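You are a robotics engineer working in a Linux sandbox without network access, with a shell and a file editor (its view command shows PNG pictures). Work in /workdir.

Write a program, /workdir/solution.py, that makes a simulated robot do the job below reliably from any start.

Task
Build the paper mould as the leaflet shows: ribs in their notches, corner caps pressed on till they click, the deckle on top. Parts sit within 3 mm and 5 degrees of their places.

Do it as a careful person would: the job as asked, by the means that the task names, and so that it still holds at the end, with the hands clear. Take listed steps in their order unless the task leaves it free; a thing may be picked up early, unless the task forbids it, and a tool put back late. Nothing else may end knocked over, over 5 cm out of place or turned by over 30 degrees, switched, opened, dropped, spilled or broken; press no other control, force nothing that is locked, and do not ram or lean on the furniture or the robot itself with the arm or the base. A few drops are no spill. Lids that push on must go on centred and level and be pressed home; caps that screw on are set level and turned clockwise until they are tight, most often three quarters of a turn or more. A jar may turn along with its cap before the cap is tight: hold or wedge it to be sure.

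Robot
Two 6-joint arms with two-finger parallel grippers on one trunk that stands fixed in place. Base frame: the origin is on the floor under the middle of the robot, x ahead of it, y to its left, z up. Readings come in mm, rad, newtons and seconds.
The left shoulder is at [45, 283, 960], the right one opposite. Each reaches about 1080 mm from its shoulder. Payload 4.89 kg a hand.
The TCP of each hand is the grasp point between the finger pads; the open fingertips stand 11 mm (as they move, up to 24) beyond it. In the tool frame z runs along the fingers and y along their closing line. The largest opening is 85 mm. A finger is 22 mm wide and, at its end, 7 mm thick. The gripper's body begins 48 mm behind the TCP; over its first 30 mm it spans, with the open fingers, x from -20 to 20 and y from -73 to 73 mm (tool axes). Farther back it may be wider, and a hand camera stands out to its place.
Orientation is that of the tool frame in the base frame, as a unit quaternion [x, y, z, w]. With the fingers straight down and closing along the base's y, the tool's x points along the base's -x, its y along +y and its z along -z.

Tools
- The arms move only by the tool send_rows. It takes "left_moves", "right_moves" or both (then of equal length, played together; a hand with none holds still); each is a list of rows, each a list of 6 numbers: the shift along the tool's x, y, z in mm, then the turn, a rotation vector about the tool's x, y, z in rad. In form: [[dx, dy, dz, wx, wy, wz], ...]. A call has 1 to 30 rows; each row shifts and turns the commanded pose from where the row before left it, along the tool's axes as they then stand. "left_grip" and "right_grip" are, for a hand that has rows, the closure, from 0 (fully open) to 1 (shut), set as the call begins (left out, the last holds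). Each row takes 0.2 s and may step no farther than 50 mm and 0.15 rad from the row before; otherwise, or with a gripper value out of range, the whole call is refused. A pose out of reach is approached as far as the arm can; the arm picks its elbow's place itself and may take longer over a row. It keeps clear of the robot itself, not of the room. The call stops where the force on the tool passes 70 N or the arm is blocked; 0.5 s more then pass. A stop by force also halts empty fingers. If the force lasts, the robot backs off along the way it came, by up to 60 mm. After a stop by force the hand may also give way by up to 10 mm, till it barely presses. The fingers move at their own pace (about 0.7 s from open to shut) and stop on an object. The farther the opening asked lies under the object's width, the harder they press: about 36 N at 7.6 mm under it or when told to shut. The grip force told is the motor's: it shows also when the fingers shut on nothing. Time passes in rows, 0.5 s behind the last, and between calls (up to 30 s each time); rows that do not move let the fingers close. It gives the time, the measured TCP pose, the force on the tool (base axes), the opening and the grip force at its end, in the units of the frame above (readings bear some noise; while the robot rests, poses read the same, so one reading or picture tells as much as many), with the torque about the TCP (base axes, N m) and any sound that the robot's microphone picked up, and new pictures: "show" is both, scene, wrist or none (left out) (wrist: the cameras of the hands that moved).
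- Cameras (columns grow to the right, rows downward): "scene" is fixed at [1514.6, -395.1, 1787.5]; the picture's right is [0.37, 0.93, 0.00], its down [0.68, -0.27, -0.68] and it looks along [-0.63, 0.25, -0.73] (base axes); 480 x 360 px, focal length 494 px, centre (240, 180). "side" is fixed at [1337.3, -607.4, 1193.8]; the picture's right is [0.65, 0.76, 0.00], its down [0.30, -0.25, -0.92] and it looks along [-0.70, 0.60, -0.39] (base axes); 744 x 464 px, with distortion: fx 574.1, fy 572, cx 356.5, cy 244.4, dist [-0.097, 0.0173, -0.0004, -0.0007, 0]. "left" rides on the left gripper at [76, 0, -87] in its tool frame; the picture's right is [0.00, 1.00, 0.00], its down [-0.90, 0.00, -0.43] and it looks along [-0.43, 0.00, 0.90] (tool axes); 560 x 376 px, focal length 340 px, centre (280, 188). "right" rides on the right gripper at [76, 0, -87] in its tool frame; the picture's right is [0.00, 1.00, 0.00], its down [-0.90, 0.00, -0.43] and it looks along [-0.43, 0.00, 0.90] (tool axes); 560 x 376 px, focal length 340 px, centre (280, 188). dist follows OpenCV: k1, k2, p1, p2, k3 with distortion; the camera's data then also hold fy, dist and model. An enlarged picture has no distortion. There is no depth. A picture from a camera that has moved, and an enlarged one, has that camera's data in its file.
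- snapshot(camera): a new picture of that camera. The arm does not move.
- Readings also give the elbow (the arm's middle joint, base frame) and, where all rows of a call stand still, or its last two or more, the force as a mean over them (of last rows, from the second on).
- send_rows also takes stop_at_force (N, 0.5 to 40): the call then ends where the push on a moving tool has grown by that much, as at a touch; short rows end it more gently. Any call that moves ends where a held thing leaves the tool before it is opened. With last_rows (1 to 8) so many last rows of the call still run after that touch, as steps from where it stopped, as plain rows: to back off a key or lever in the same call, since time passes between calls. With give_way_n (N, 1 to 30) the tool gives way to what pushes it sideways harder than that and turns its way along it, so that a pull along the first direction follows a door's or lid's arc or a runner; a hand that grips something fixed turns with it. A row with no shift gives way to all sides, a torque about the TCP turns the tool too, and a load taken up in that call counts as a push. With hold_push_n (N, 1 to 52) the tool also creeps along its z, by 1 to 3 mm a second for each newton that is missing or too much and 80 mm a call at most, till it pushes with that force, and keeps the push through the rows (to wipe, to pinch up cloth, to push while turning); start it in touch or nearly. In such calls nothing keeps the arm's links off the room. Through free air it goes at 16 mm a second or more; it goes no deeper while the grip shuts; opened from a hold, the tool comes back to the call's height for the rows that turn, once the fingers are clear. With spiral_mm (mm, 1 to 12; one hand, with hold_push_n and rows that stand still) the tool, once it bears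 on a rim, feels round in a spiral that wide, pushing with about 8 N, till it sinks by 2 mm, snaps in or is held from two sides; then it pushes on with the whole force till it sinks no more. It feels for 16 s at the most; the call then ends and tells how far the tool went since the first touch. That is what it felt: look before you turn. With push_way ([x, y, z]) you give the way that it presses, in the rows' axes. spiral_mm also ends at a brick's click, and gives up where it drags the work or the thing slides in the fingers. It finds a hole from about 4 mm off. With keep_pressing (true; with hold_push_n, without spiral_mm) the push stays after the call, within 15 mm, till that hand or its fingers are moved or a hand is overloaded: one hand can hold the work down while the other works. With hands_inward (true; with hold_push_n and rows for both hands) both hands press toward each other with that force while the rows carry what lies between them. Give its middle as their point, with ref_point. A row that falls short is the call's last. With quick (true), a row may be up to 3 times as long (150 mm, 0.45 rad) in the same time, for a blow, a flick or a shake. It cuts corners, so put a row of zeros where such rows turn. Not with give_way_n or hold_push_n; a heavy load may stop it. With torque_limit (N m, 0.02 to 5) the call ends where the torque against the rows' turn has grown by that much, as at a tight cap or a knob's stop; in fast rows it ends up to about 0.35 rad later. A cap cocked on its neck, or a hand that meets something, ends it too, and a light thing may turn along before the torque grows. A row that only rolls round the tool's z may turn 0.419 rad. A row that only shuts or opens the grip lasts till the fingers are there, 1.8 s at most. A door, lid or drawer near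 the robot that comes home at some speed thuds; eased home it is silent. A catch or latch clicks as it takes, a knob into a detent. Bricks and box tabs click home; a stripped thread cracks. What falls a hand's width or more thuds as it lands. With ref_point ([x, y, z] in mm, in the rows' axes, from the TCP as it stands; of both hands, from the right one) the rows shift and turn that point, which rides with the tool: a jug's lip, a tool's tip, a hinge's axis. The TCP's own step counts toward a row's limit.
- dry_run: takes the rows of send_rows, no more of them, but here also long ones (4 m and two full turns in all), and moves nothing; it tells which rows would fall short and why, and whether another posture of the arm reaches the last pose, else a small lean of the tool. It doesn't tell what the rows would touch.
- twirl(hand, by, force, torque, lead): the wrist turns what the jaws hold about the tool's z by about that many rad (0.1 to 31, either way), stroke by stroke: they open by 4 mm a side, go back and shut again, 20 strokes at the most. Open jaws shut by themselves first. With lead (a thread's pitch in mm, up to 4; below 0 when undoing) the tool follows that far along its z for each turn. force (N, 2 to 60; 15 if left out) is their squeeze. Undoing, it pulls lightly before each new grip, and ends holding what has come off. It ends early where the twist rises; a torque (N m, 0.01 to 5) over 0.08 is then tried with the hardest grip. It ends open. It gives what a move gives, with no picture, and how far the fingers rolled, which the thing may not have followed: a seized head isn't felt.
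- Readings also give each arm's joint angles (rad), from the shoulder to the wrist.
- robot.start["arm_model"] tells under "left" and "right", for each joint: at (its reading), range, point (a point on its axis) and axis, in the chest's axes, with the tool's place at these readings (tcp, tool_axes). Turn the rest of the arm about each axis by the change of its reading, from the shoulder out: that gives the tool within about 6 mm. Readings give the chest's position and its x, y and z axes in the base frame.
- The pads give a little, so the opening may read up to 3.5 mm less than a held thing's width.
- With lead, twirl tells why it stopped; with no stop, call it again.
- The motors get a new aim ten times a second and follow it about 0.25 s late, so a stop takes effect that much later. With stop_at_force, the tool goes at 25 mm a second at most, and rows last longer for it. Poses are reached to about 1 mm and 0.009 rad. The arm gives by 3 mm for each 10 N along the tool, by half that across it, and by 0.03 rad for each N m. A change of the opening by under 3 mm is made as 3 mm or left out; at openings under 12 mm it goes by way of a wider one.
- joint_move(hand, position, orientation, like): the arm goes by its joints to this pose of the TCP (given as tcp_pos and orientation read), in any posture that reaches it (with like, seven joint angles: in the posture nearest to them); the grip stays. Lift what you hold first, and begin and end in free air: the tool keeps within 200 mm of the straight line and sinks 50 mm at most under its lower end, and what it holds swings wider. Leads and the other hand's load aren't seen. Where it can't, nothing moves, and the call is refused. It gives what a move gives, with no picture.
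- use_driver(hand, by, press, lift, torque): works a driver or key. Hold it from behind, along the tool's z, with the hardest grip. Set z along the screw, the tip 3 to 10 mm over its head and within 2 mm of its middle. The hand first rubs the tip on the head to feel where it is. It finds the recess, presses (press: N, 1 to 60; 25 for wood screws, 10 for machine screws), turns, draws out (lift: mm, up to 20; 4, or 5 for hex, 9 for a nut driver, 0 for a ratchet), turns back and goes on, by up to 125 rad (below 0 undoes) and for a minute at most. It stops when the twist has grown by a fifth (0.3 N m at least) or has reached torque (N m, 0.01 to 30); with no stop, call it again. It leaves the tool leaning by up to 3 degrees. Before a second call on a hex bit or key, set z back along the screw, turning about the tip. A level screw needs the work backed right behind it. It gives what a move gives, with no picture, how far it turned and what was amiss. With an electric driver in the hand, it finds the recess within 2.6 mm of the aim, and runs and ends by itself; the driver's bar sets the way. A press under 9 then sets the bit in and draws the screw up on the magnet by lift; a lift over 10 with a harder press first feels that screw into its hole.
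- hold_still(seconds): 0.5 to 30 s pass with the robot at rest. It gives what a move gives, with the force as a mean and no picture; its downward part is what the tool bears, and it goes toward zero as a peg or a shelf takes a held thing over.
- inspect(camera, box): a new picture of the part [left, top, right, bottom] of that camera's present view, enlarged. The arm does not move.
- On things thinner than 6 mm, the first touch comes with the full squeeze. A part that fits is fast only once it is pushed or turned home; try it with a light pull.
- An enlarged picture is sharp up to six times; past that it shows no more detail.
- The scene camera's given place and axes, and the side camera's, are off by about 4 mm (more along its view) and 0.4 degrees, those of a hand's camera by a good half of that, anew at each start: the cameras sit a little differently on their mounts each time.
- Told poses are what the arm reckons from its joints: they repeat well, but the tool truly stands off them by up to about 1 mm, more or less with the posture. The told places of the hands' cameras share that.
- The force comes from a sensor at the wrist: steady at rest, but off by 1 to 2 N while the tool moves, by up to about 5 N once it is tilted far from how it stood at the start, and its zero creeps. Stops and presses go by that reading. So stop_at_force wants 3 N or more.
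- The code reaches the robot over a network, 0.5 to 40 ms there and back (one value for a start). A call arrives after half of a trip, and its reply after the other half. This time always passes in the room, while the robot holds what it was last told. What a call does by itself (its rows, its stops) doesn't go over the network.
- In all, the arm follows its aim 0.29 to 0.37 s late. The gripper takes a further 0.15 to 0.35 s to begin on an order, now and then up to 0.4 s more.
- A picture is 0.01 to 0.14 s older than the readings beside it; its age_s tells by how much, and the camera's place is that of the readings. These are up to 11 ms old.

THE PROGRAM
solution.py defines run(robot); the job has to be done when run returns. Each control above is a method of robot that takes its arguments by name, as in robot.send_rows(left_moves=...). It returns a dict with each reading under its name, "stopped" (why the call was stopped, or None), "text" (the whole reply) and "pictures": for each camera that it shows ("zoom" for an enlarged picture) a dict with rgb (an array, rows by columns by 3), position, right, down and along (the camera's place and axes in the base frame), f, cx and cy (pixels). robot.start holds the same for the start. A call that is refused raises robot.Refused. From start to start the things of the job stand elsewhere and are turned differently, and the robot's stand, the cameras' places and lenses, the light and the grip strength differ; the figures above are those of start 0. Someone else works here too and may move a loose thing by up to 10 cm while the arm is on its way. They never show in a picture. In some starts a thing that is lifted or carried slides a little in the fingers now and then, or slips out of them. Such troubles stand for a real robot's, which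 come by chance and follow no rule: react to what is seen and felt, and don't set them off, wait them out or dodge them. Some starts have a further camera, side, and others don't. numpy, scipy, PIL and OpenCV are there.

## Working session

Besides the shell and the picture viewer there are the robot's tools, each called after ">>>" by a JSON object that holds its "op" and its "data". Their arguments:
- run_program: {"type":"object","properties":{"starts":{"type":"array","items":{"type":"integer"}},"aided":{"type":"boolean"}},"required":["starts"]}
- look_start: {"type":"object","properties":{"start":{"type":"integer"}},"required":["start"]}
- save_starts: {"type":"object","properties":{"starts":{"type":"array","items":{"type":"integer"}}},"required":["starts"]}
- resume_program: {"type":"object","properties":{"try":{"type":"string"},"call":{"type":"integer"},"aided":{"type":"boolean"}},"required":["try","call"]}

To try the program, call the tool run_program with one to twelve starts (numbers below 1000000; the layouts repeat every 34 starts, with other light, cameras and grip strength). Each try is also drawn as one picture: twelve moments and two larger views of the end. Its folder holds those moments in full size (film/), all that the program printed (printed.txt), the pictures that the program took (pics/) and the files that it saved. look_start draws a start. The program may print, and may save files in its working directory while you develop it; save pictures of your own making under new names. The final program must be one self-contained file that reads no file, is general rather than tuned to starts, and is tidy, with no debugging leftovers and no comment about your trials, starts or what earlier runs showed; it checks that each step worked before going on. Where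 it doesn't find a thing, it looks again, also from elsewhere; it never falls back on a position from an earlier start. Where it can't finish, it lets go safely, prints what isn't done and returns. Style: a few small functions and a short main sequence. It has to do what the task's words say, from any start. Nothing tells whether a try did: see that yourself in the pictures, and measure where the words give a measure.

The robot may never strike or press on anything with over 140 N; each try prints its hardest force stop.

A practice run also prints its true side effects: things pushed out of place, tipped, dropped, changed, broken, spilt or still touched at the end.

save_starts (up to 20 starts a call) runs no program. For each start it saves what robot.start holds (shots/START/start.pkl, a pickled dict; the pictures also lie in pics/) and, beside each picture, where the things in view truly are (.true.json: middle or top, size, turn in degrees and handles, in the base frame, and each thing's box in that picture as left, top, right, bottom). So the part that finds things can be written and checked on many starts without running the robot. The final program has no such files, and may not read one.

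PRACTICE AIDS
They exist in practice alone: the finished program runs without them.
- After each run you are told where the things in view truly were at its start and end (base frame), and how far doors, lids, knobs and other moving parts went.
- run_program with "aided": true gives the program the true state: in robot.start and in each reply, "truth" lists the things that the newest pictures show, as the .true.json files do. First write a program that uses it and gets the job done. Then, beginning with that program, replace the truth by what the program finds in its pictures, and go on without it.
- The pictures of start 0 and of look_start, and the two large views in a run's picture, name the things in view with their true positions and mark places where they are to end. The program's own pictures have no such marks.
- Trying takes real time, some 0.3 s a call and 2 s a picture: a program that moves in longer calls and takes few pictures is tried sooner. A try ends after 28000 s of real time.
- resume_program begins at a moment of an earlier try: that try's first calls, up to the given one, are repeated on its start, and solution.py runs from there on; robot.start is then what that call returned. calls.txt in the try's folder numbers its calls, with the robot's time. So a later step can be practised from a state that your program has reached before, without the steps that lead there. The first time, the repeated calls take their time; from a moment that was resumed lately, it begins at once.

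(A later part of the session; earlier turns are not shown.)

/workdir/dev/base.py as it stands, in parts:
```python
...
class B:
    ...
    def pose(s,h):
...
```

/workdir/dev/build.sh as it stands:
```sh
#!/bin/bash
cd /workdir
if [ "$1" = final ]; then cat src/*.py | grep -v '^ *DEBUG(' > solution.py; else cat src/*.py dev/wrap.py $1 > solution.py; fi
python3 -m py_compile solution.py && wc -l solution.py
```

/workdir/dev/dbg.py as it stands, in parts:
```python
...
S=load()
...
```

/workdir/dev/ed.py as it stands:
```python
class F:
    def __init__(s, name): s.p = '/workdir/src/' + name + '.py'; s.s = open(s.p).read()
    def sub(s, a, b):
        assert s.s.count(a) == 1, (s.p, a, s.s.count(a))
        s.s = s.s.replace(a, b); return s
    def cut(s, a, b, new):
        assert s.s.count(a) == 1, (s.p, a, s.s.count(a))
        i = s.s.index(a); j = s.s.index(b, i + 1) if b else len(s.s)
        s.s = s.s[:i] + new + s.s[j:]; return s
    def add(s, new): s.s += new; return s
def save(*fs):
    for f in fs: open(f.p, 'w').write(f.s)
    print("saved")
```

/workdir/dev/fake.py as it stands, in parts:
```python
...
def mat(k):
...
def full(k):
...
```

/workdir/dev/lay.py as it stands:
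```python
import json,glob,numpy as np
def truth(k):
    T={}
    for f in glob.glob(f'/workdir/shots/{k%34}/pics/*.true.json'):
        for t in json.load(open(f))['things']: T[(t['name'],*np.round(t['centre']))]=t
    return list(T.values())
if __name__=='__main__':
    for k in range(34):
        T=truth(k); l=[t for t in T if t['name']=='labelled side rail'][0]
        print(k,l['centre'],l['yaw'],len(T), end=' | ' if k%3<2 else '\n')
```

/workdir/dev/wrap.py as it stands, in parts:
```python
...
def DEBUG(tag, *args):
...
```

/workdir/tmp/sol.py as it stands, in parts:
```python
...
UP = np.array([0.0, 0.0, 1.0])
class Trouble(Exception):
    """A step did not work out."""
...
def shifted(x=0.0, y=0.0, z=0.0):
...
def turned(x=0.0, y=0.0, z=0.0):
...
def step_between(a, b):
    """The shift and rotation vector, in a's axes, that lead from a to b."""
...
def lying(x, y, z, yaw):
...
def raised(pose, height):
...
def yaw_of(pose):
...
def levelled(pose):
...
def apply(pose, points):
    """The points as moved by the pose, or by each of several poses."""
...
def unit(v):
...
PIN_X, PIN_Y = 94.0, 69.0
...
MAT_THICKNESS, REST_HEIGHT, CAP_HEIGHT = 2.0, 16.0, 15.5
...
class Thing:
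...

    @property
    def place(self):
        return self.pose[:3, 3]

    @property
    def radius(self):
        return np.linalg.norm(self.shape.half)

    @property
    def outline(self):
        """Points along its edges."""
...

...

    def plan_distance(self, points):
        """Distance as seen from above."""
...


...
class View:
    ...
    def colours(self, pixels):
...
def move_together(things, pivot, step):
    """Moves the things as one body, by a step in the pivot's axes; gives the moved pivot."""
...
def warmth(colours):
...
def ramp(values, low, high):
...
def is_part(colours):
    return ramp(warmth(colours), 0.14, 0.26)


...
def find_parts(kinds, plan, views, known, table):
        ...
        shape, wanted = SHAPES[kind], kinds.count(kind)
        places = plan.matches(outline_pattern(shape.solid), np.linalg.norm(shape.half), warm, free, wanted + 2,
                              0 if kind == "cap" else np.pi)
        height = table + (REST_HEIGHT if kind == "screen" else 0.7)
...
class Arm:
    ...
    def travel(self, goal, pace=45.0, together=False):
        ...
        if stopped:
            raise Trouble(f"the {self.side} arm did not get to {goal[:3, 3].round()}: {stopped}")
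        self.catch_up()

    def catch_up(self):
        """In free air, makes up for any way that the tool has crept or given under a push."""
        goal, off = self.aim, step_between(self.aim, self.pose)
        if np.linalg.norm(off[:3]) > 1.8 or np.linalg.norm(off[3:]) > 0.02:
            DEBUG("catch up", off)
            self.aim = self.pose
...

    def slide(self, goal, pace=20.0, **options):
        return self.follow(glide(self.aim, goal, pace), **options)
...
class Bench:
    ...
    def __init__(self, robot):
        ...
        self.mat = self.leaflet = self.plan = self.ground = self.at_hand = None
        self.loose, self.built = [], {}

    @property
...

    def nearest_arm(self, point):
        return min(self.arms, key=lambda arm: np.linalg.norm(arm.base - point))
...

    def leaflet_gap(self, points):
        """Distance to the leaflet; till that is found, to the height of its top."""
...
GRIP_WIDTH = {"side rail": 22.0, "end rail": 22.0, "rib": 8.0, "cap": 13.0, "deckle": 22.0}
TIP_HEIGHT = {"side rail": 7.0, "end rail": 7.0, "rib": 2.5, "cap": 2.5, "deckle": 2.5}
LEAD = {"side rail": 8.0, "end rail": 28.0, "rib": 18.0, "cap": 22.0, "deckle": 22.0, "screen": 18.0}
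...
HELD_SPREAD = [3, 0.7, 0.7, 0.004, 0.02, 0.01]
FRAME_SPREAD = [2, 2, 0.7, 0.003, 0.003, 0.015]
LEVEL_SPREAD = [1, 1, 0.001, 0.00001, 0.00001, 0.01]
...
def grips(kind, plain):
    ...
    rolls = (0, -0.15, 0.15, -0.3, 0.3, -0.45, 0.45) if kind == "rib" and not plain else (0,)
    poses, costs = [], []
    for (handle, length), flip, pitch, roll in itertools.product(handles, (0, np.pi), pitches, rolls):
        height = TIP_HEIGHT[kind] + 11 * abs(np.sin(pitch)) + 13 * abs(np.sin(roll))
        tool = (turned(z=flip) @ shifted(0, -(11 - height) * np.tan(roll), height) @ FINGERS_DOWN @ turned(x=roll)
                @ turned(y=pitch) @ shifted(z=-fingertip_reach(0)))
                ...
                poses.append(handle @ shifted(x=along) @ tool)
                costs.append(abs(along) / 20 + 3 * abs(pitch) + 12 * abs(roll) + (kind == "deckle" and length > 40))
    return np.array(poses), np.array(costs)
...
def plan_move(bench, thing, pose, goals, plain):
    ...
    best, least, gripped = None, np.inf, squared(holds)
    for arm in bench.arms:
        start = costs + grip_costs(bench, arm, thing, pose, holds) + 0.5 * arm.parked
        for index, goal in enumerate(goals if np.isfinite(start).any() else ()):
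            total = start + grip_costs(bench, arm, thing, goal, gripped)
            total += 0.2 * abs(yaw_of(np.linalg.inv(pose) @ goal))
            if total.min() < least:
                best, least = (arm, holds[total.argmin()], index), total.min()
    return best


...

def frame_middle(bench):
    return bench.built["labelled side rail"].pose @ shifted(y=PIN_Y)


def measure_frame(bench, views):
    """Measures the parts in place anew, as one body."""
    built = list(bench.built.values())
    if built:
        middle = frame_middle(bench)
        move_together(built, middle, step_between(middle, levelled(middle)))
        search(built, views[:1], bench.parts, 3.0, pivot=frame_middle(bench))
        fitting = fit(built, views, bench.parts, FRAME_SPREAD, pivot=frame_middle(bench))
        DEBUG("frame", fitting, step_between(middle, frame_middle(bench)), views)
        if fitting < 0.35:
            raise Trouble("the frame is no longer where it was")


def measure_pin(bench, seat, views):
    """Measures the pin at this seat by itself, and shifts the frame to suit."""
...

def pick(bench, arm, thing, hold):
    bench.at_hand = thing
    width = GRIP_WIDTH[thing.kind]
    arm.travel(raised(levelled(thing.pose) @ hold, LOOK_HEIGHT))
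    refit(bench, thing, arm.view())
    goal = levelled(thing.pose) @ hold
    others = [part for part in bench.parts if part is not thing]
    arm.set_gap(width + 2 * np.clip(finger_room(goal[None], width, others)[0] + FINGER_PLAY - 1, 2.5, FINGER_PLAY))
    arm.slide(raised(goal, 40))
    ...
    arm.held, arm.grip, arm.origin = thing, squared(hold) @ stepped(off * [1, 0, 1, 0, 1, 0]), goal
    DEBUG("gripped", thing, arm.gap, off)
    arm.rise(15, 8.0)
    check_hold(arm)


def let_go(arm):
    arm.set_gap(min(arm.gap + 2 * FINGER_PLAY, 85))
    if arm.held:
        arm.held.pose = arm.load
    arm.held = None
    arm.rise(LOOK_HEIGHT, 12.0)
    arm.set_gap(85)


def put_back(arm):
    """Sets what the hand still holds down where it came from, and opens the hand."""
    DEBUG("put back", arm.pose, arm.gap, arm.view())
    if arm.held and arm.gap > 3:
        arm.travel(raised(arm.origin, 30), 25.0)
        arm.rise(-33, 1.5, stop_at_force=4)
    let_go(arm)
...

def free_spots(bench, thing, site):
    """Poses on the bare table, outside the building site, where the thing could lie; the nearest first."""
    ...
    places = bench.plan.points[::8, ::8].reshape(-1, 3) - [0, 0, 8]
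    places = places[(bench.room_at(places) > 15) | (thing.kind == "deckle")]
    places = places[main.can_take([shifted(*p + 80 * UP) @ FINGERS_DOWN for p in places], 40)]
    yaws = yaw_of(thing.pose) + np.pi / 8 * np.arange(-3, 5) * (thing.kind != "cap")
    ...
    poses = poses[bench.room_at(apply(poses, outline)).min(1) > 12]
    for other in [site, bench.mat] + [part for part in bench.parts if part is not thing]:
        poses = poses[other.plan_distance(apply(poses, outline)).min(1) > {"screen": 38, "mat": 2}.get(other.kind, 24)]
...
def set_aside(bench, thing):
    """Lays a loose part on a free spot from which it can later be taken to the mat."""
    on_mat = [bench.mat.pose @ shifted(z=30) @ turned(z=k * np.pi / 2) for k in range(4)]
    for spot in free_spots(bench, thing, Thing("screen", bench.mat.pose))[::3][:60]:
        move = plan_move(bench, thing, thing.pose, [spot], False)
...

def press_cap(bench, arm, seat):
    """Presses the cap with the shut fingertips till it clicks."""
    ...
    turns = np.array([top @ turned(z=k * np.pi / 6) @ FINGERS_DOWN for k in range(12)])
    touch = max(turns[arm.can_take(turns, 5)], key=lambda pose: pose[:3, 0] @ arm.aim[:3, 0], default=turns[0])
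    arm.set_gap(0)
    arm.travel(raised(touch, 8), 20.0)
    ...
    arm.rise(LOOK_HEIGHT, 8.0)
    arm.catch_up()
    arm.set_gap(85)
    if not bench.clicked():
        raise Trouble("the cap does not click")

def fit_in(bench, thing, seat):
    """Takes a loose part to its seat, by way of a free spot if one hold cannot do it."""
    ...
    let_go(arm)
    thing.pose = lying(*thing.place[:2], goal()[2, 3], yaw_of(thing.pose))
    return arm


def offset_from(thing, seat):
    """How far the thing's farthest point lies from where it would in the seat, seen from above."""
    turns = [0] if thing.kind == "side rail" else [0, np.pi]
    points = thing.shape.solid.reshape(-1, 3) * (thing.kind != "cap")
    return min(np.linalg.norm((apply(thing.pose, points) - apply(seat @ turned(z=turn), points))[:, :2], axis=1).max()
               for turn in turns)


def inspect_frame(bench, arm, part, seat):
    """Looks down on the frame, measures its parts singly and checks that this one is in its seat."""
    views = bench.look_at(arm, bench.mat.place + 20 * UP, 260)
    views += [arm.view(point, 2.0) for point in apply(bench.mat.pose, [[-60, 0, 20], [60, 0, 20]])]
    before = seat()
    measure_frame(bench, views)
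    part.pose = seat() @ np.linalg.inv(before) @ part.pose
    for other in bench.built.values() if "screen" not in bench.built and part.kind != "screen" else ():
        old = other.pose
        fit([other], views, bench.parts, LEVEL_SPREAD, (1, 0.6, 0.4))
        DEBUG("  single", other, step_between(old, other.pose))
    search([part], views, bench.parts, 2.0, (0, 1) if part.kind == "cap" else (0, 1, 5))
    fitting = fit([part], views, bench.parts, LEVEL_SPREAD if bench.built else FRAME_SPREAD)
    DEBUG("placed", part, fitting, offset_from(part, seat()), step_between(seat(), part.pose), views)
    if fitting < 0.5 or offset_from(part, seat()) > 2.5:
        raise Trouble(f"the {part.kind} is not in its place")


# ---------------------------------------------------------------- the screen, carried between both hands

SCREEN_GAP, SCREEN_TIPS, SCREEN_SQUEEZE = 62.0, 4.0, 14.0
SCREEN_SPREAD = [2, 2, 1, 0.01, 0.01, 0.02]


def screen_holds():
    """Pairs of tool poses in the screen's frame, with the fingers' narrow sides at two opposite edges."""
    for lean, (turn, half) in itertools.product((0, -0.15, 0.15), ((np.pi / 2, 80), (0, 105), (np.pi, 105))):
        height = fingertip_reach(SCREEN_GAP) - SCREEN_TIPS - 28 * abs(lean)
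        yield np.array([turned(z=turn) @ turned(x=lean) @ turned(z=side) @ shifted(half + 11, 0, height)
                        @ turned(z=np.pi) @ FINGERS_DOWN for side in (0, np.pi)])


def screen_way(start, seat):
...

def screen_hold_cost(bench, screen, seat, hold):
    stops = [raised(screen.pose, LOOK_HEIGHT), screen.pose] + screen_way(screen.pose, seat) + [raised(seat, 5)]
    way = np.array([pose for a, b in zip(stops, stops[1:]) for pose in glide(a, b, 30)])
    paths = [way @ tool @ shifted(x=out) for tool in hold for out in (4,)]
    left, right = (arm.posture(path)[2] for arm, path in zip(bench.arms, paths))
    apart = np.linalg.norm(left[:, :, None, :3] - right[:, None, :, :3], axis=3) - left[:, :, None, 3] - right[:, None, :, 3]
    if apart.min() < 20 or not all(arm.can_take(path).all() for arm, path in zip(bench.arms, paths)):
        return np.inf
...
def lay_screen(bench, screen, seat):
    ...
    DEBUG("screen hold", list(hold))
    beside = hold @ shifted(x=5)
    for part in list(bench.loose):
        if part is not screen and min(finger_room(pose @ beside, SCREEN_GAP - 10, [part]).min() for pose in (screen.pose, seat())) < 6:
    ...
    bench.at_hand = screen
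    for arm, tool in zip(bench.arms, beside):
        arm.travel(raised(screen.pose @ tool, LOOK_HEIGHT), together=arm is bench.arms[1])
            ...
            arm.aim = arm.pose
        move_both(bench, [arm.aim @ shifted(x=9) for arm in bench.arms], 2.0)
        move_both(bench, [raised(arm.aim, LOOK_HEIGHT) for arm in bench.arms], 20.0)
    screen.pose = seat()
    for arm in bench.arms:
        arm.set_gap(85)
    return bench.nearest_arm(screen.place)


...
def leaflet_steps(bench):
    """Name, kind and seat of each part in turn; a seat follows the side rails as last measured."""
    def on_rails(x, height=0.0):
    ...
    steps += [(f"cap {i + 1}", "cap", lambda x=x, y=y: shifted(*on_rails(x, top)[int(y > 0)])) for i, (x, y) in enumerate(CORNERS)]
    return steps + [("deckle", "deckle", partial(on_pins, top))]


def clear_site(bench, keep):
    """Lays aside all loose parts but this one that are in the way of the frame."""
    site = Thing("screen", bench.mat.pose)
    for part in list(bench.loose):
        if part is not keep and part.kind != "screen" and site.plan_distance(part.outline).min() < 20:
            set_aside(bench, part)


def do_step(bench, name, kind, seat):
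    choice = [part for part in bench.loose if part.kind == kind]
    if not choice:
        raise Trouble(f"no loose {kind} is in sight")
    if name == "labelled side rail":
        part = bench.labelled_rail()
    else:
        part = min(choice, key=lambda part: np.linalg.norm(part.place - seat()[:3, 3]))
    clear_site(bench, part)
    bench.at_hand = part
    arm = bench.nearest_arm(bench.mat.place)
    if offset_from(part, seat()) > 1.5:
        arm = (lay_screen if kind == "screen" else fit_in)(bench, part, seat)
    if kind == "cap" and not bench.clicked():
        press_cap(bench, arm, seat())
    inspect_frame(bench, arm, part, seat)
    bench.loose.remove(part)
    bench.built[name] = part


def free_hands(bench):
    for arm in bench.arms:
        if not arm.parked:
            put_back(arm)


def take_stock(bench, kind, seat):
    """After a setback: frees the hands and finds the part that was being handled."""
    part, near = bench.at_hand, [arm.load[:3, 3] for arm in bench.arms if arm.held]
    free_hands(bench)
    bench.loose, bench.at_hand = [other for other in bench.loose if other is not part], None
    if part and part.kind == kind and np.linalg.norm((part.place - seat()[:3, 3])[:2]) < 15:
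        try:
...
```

View /workdir/tmp/a.png

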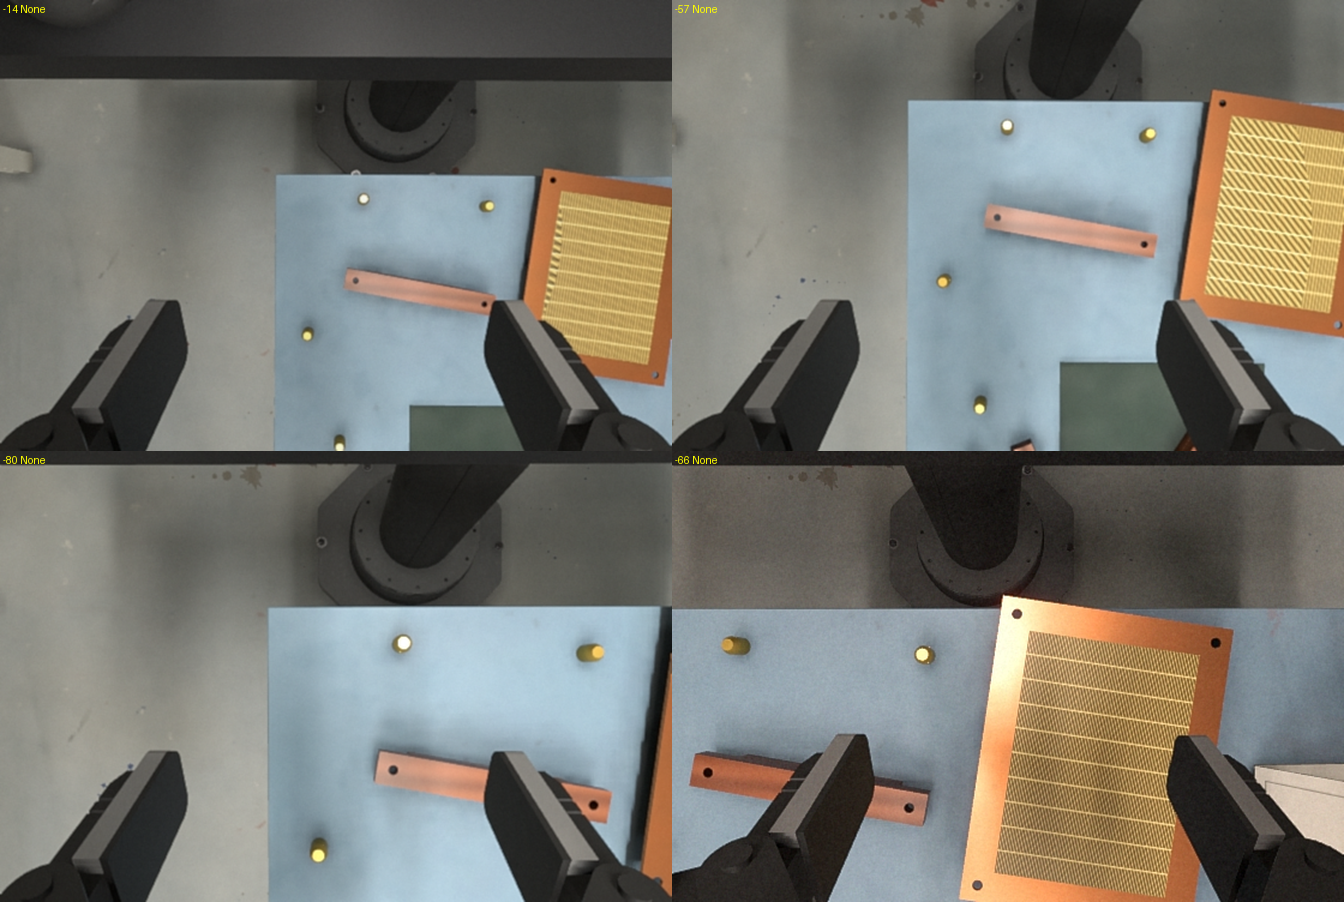

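```bash
cd /workdir/dev && python3 - <<'EOF'
from ed import *
g, c, d, e, m = F('b_gfind'), F('c_arm'), F('d_bench'), F('e_handle'), F('f_main')
g.sub('''    return ramp(warmth(colours), 0.14, 0.26)
''', '''    """Wood, copper and brass, and the glints on them."""
    return np.maximum(ramp(warmth(colours), 0.14, 0.26), ramp(colours[..., 0], 1.25, 1.4) * ramp(warmth(colours), 0.06, 0.1))
''')
g.sub('''warm, free, wanted + 2,
                              0 if kind == "cap" else np.pi)''', '''warm, free,
                              wanted + (8 if kind == "cap" else 3), 0 if kind == "cap" else np.pi)''')
c.sub('''{stopped}")
        self.catch_up()
''', '''{stopped}")
''')
c.cut('    def catch_up(', '    def slide(', '''    def catch_up(self):
        """In free air, takes over the way that the tool has crept under a push."""
        self.aim = self.pose

''')
d.sub('''        self.loose, self.built = [], {}
''', '''        self.loose, self.built, self.setbacks = [], {}, 0
''')
d.sub('''    def nearest_arm(''', '''    @property
    def site(self):
        """The ground that the frame will cover."""
        return Thing("screen", self.mat.pose)

    @property
    def loose_screen(self):
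        return next((part for part in self.loose if part.kind == "screen"), None)

    def nearest_arm(''')
d.sub('''    def leaflet_gap(''', '''    def whim(self, count):
        """Random extra costs that grow with the step's setbacks, so that a failed choice is not just repeated."""
        return np.random.default_rng(self.setbacks).random(count) * max(0, self.setbacks - 1) * 2

    def leaflet_gap(''')

e.sub('''TIP_HEIGHT = {"side rail": 7.0, "end rail": 7.0, "rib": 2.5, "cap": 2.5, "deckle": 2.5}''',
      '''TIP_HEIGHTS = {"side rail": (7, 17), "end rail": (7, 17), "rib": (2.5, 9), "cap": (2.5, 6), "deckle": (2.5, 8)}''')
e.sub('FRAME_SPREAD = [2, 2, 0.7,', 'FRAME_SPREAD = [2, 2, 1.2,')
e.cut('''    poses, costs = [], []
''', '        tool = (turned(z=flip)', '''    styles = [(0, pitch, roll) for pitch in pitches for roll in rolls] + [(1, 0, 0)]
    poses, costs = [], []
    for (handle, length), flip, (shallow, pitch, roll) in itertools.product(handles, (0, np.pi), styles):
        height = TIP_HEIGHTS[kind][shallow] + 11 * abs(np.sin(pitch)) + 13 * abs(np.sin(roll))
''')
e.sub('''costs.append(abs(along) / 20 + 3 * abs(pitch) + 12 * abs(roll) + (kind == "deckle" and length > 40))''',
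      '''costs.append(abs(along) / 20 + 3 * abs(pitch) + 12 * abs(roll) + 4 * shallow
                             + (kind == "deckle" and length > 40))''')
e.sub('''        start = costs + grip_costs(''', '''        start = costs + bench.whim(len(costs)) + grip_costs(''')
e.cut('def frame_middle(', 'def measure_pin(', '''def frame_middle(bench):
    return bench.built["labelled side rail"].pose @ shifted(y=PIN_Y)


def measure_frame(bench, views, extra=()):
    """Measures the parts in place anew, as one body."""
    if bench.built:
        built, middle = [*bench.built.values(), *extra], frame_middle(bench)
        level = lying(*middle[:2, 3], bench.table + MAT_THICKNESS + 1, yaw_of(middle))
        move_together(built, middle, step_between(middle, level))
        search(built, views[:1], bench.parts, 3.0, pivot=level)
        fitting = fit(built, views, bench.parts, FRAME_SPREAD, (2, 1.5, 1, 0.6, 0.4), frame_middle(bench))
        DEBUG("frame", fitting, step_between(middle, frame_middle(bench)), views)
        if fitting < 0.35:
            raise Trouble("the frame is no longer where it was")


''')
e.sub('''def pick(bench, arm, thing, hold):
    bench.at_hand = thing
''', '''def grasp(bench, arm, thing, hold):
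''')
e.sub('''    DEBUG("gripped", thing, arm.gap, off)
    arm.rise(15, 8.0)
    check_hold(arm)
''', '''    DEBUG("gripped", thing, arm.gap, off)
    check_hold(arm)


def way_clear(thing, other, way, gap):
    """The shift along this way that leaves the gap, as seen from above, between the thing and the other."""
    shifts = np.arange(45)[:, None] * unit(way * [1, 1, 0])
    return next((s for s in shifts if other.plan_distance(thing.outline + s).min() >= gap), shifts[-1])


def pick(bench, arm, thing, hold):
    """Takes the part, draws it out from under the screen's edge if need be, and lifts it."""
    bench.at_hand, screen = thing, bench.loose_screen
    grasp(bench, arm, thing, hold)
    out = way_clear(thing, screen, thing.place - screen.place, 3) if screen else np.zeros(3)
    if out.any():
        arm.slide(shifted(*out) @ arm.aim, 3.0)
    arm.rise(15, 8.0)
    check_hold(arm)
''')
e.sub('def free_spots(bench, thing, site):', 'def free_spots(bench, thing):')
e.sub('''    places = places[(bench.room_at(places) > 15) | (thing.kind == "deckle")]
''', '''    places = places[(bench.room_at(places) > 15) | (thing.kind == "deckle")]
''')
e.sub('for other in [site, bench.mat]', 'for other in [bench.site, bench.mat]')
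e.sub('free_spots(bench, thing, Thing("screen", bench.mat.pose))', 'free_spots(bench, thing)')
e.sub('''can later be taken to the mat."""''', '''can later be taken to the mat; tells if it could."""''')
e.sub('''            refit(bench, thing, arm.view())
            return
    raise Trouble(f"the {thing.kind} cannot be moved aside")
''', '''            refit(bench, thing, arm.view())
            return True
    return False
''')
e.cut('def fit_in(', '''    pick(bench, arm, thing, hold)
    arm.travel(raised(goal()''', '''def seat_turns(kind):
    """The turns about the upright with which a part fits its seat just as well."""
    return [turned(z=turn) for turn in {"side rail": [0], "cap": np.arange(12) * np.pi / 6}.get(kind, [0, np.pi])]


def move_to_seat(bench, thing, seat):
    return plan_move(bench, thing, thing.pose, seat @ seat_turns(thing.kind), thing.kind != "deckle")


def fit_in(bench, thing, seat):
    """Takes a loose part to its seat."""
    move = move_to_seat(bench, thing, seat())
    if not move:
        raise Trouble(f"no hold takes the {thing.kind} to its place")
    arm, hold, index = move
    DEBUG("fit in", thing, arm.side, hold)

    def goal():
        return seat() @ seat_turns(thing.kind)[index]

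''')
e.sub('''yaw_of(thing.pose))
    return arm
''', '''yaw_of(thing.pose))
''')
e.cut('def offset_from(', None, '''def offset_from(thing, seat):
    """How far the thing's farthest point lies from where it would in the seat, seen from above."""
    points = thing.shape.solid.reshape(-1, 3) * (thing.kind != "cap")
    offsets = apply(thing.pose, points) - apply(seat @ seat_turns(thing.kind), points)
    return np.linalg.norm(offsets[..., :2], axis=2).max(1).min()


def frame_views(bench):
    """A view down on the mat and two enlarged ones, by the arm that is at work if it can."""
    for arm in sorted(bench.arms, key=lambda arm: (arm.parked, np.linalg.norm(arm.base - bench.mat.place))):
        views = bench.look_at(arm, bench.mat.place + 20 * UP, 260)
        if views:
            return views + [arm.view(point, 2.0) for point in apply(bench.mat.pose, [[-60, 0, 20], [60, 0, 20]])]
    raise Trouble("neither arm can look at the mat")


def measure_singly(bench, part, views, reach):
    """Measures where one part in place lies; tells if it is there at all."""
    old = part.pose
    search([part], views, bench.parts, reach, (0, 1) if part.kind == "cap" else (0, 1, 5))
    fitting = fit([part], views, bench.parts, LEVEL_SPREAD if bench.built else FRAME_SPREAD)
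    DEBUG("  single", part, fitting, step_between(old, part.pose))
    return fitting > 0.5


def is_seated(bench, part, seat):
    """Looks down on the frame, measures it anew and tells if this part is in its seat."""
    views = frame_views(bench)
    measure_frame(bench, views, [part])
    for other in bench.built.values() if bench.loose_screen not in (None, part) else ():
        measure_singly(bench, other, views, 1.0)
    there = measure_singly(bench, part, views, 2.0)
    DEBUG("placed", part, there, offset_from(part, seat()), views)
    return there and offset_from(part, seat()) < 2.5


def find_frame(bench):
    """Measures the frame after a knock; side rails that are not yet joined count as loose if they are gone."""
    if bench.built:
        views, rails = frame_views(bench), list(bench.built.items())[:2]
        search(list(bench.built.values()), views[:1], bench.parts, 15.0, pivot=frame_middle(bench))
        for name, rail in rails[::-1] if "screen" not in bench.built else ():
            search([rail], views[:1], bench.parts, 8.0)
            if not measure_singly(bench, rail, views, 2.0) and "end rail 1" not in bench.built:
                bench.built = dict(rails[:rails.index((name, rail))])
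        measure_frame(bench, views)


def true_up(bench, rail, seat):
    """Slides the plain side rail back to its seat if it has been pushed out of line."""
    for _ in range(3):
        move = offset_from(rail, seat()) > 2 and plan_move(bench, rail, rail.pose, [seat()], True)
        if move:
            arm, hold, _ = move
            DEBUG("true up", offset_from(rail, seat()))
            before = rail.pose
            grasp(bench, arm, rail, hold)
            arm.slide(seat() @ np.linalg.inv(before) @ arm.aim, 1.0, stop_at_force=10)
            let_go(arm)
            find_frame(bench)
''')

m.sub('''SCREEN_SPREAD = [2, 2, 1, 0.01, 0.01, 0.02]
''', '''SCREEN_SPREAD = [2, 2, 1, 0.01, 0.01, 0.02]
SCREEN_PLAY, SCREEN_ROOM = 3.5, 31.0
''')
m.sub('''    paths = [way @ tool @ shifted(x=out) for tool in hold for out in (4,)]
''', '''    paths = [way @ tool @ shifted(x=SCREEN_PLAY) for tool in hold]
''')
m.sub('''    if apart.min() < 20 or not all(''', '''    room = edge_room(screen.pose @ hold, bench.built.values())
    if room < 1 or apart.min() < 20 or not all(''')
m.sub('''def screen_hold_cost(''', '''def edge_room(tools, things):
    """How far the fingers stay from the things as they come down beside the screen's edges."""
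    return finger_room(tools @ shifted(x=SCREEN_PLAY), SCREEN_GAP - 2 * FINGER_PLAY, things).min()


def clear_edges(bench, screen, tools):
    for part in list(bench.loose):
        if part is not screen and edge_room(tools, [part]) < 4 and not set_aside(bench, part):
            raise Trouble(f"a {part.kind} is in the way of the screen")
    bench.at_hand = screen


def push_screen_back(bench):
    """Slides the screen back on its rest where it leaves too little room beside the frame."""
    screen = bench.loose_screen
    if not screen or bench.site.plan_distance(screen.outline).min() > SCREEN_ROOM - 3:
        return
    edges = [tool for hold in itertools.islice(screen_holds(), 2) for tool in hold]
    edge = min(edges, key=lambda tool: np.linalg.norm((screen.pose @ tool)[:3, 3] - bench.mat.place))
    push = way_clear(screen, bench.site, -(screen.pose @ edge)[:3, 0], SCREEN_ROOM)
    ways = [(arm, edge @ shifted(x=SCREEN_PLAY) @ turned(z=flip)) for flip in (0, np.pi) for arm in bench.arms[::-1]]
    ways = [(arm, tool) for arm, tool in ways
            if arm.can_take([shifted(*s) @ screen.pose @ tool for s in (0 * UP, LOOK_HEIGHT * UP, push)]).all()]
    if not ways:
        raise Trouble("neither arm can push the screen back")
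    arm, tool = ways[0]
    DEBUG("push", screen, push, arm.side, tool)
    clear_edges(bench, screen, screen.pose @ edge[None])
    arm.travel(raised(screen.pose @ tool, LOOK_HEIGHT))
    arm.set_gap(SCREEN_GAP)
    refit(bench, screen, arm.view())
    arm.slide(raised(levelled(screen.pose) @ tool, 25))
    stopped = arm.rise(-25, 4.0, stop_at_force=7) or arm.slide(shifted(*push + SCREEN_PLAY * unit(push)) @ arm.aim, 3.0)
    arm.slide(shifted(*-2 * unit(push)) @ arm.aim)
    arm.rise(LOOK_HEIGHT)
    arm.set_gap(85)
    if stopped:
        raise Trouble("the fingers met something beside the screen")
    screen.pose = shifted(*push) @ screen.pose
    refit(bench, screen, arm.view())


def screen_hold_cost(''')
m.cut('''    beside = hold @ shifted(x=5)
''', '''    for arm, tool in zip(bench.arms, beside):''', '''    beside = hold @ shifted(x=SCREEN_PLAY)
    clear_edges(bench, screen, np.vstack([screen.pose @ hold, raised(seat(), 5) @ hold]))
''')
m.sub('''        for arm in bench.arms:
            arm.aim = arm.pose
        move_both(bench, [arm.aim @ shifted(x=9) for arm in bench.arms], 2.0)
        move_both(bench, [raised(arm.aim, LOOK_HEIGHT) for arm in bench.arms], 20.0)
    screen.pose = seat()
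    for arm in bench.arms:
        arm.set_gap(85)
    return bench.nearest_arm(screen.place)
''', '''        move_both(bench, [arm.aim @ shifted(x=9) for arm in bench.arms], 2.0)
        move_both(bench, [raised(arm.aim, LOOK_HEIGHT) for arm in bench.arms], 20.0)
        for arm in bench.arms:
            arm.set_gap(85)
            arm.catch_up()
    screen.pose = seat()
''')
m.cut('def clear_site(', None, '''def clear_site(bench, keep):
    """Lays aside all loose parts but this one that are in the way of the frame."""
    for _ in range(2):
        parts = [part for part in bench.loose if part is not keep and part.kind != "screen"
                 and bench.site.plan_distance(part.outline).min() < 20]
        stuck = [part for part in parts if not set_aside(bench, part)]
    if any(bench.site.plan_distance(part.outline).min() < 2 for part in stuck):
        raise Trouble(f"a {stuck[0].kind} lies on the mat and cannot be moved")


def choose_part(bench, name, kind, seat):
    """The loose part to fit next: one that can go straight to the seat, if need be after it is laid down anew."""
    if not any(part.kind == kind for part in bench.loose):
        bench.find_missing_parts()
    choice = sorted([part for part in bench.loose if part.kind == kind], key=lambda part: offset_from(part, seat))
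    if not choice:
        raise Trouble(f"no loose {kind} is in sight")
    if name == "labelled side rail":
        choice = [bench.labelled_rail()]
    clear_site(bench, choice[0])
    for part in choice:
        if kind == "screen" or offset_from(part, seat) < 2 or move_to_seat(bench, part, seat):
            return part
    for part in choice:
        if set_aside(bench, part):
            return part
    raise Trouble(f"no hold takes a {kind} to its place")


def do_step(bench, steps, name):
    kind, seat = steps[name]
    if kind == "end rail":
        true_up(bench, bench.built["plain side rail"], steps["plain side rail"][1])
    part = choose_part(bench, name, kind, seat())
    clear_site(bench, part)
    if len(bench.built) < 2:
        push_screen_back(bench)
    bench.at_hand = part
    if offset_from(part, seat()) > 2:
        (lay_screen if kind == "screen" else fit_in)(bench, part, seat)
    if kind == "cap" and not bench.clicked():
        press_cap(bench, seat())
    if not is_seated(bench, part, seat):
        raise Trouble(f"the {kind} is not in its place")
    bench.loose.remove(part)
    bench.built[name], bench.at_hand, bench.setbacks = part, None, 0
    bench.heard.clear()


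def free_hands(bench):
    for arm in bench.arms:
        if not arm.parked:
            put_back(arm)


def take_stock(bench, kind, seat):
    """After a setback: frees the hands, then finds the frame and the part that was being handled."""
    free_hands(bench)
    part, bench.at_hand = bench.at_hand, None
    bench.loose = [other for other in bench.loose if other is not part]
    count = len(bench.built)
    find_frame(bench)
    if part and part.kind == kind and len(bench.built) == count and offset_from(part, seat()) < 15:
        bench.loose.append(Thing(kind, seat()))
        if not is_seated(bench, bench.loose[-1], seat):
            bench.loose.pop()
    if bench.missing():
        bench.find_missing_parts(near=part and part.place)


def build(bench, steps):
    """Does the steps in their order, taking stock and trying again after each setback."""
    failed = None
    for _ in range(3 * len(steps)):
        try:
            if failed:
                take_stock(bench, *steps[failed])
            failed = next((name for name in steps if name not in bench.built), None)
            if failed is None:
                return
            DEBUG("STEP", failed)
            do_step(bench, steps, failed)
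            failed = None
        except Trouble as trouble:
            DEBUG("TROUBLE", trouble)
            print(f"{failed}: {trouble}")
            bench.setbacks += 1
            if bench.setbacks > 4:
                return


def run(robot):
    bench = Bench(robot)
    DEBUG("bench", bench)
    steps = leaflet_steps(bench)
    try:
        overview = bench.find_workplace()
        bench.find_missing_parts(overview + bench.calibrate_cameras(overview))
        bench.map_ground()
        build(bench, steps)
    except (Trouble, robot.Refused) as trouble:
        print("Stopped:", trouble)
    try:
        free_hands(bench)
        for arm in bench.arms:
            arm.park()
    except (Trouble, robot.Refused) as trouble:
        print("The arms are not parked:", trouble)
    undone = [name for name in steps if name not in bench.built]
    print("Not done: " + ", ".join(undone) if undone else "The mould is built.")
''')
m.sub('''    return steps + [("deckle", "deckle", partial(on_pins, top))]''', '''    steps += [("deckle", "deckle", partial(on_pins, top))]
    return {name: (kind, seat) for name, kind, seat in steps}''')
m.sub('''"""Name, kind and seat of each part in turn;''', '''"""Kind and seat of each part in turn, by name;''')
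e.sub('def press_cap(bench, arm, seat):', 'def press_cap(bench, seat):')
e.sub('''    touch = max(turns[arm.can_take(turns, 5)], key=lambda pose: pose[:3, 0] @ arm.aim[:3, 0], default=turns[0])
''', '''    ways = [(arm, pose) for arm in bench.arms for pose in turns[arm.can_take(turns, 5) & arm.can_take(raised(turns, 20), 5)]]
    if not ways:
        raise Trouble("neither arm can press the cap")
    arm, touch = max(ways, key=lambda way: way[1][:3, 0] @ way[0].aim[:3, 0] - 3 * way[0].parked)
''')
e.sub('''    arm.catch_up()
    arm.set_gap(85)
''', '''    arm.set_gap(85)
    arm.catch_up()
''')
save(g, c, d, e, m)
EOF
./build.sh && cat > t9.py <<'EOF'
from fake import *
import time
for k in map(int,sys.argv[1:]):
    b=full(k); s=b.loose_screen; t=time.time()
    steps=S.leaflet_steps(b)
    print(k,[ (p.kind[0], bool(S.move_to_seat(b,p,b.mat.pose@S.shifted(z=30)@S.turned(z=0 if p.kind in('side rail','deckle') else np.pi/2)))) for p in b.loose if p.kind!='screen'], round(time.time()-t,1))
EOF
python3 t9.py 33 11 32
```

```text
saved
1655 solution.py
33 [('s', True), ('s', True), ('e', True), ('e', True), ('r', True), ('r', True), ('r', False), ('r', True), ('d', True), ('c', True), ('c', True), ('c', True)] 0.9
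11 [('s', True), ('s', True), ('e', True), ('e', True), ('r', True), ('r', True), ('r', True), ('r', True), ('d', True), ('c', True), ('c', True), ('c', True), ('c', True)] 1.2
32 [('s', True), ('s', True), ('e', True), ('e', True), ('r', False), ('r', True), ('r', True), ('r', False), ('d', True), ('c', True), ('c', True), ('c', True), ('c', True)] 1.0
```

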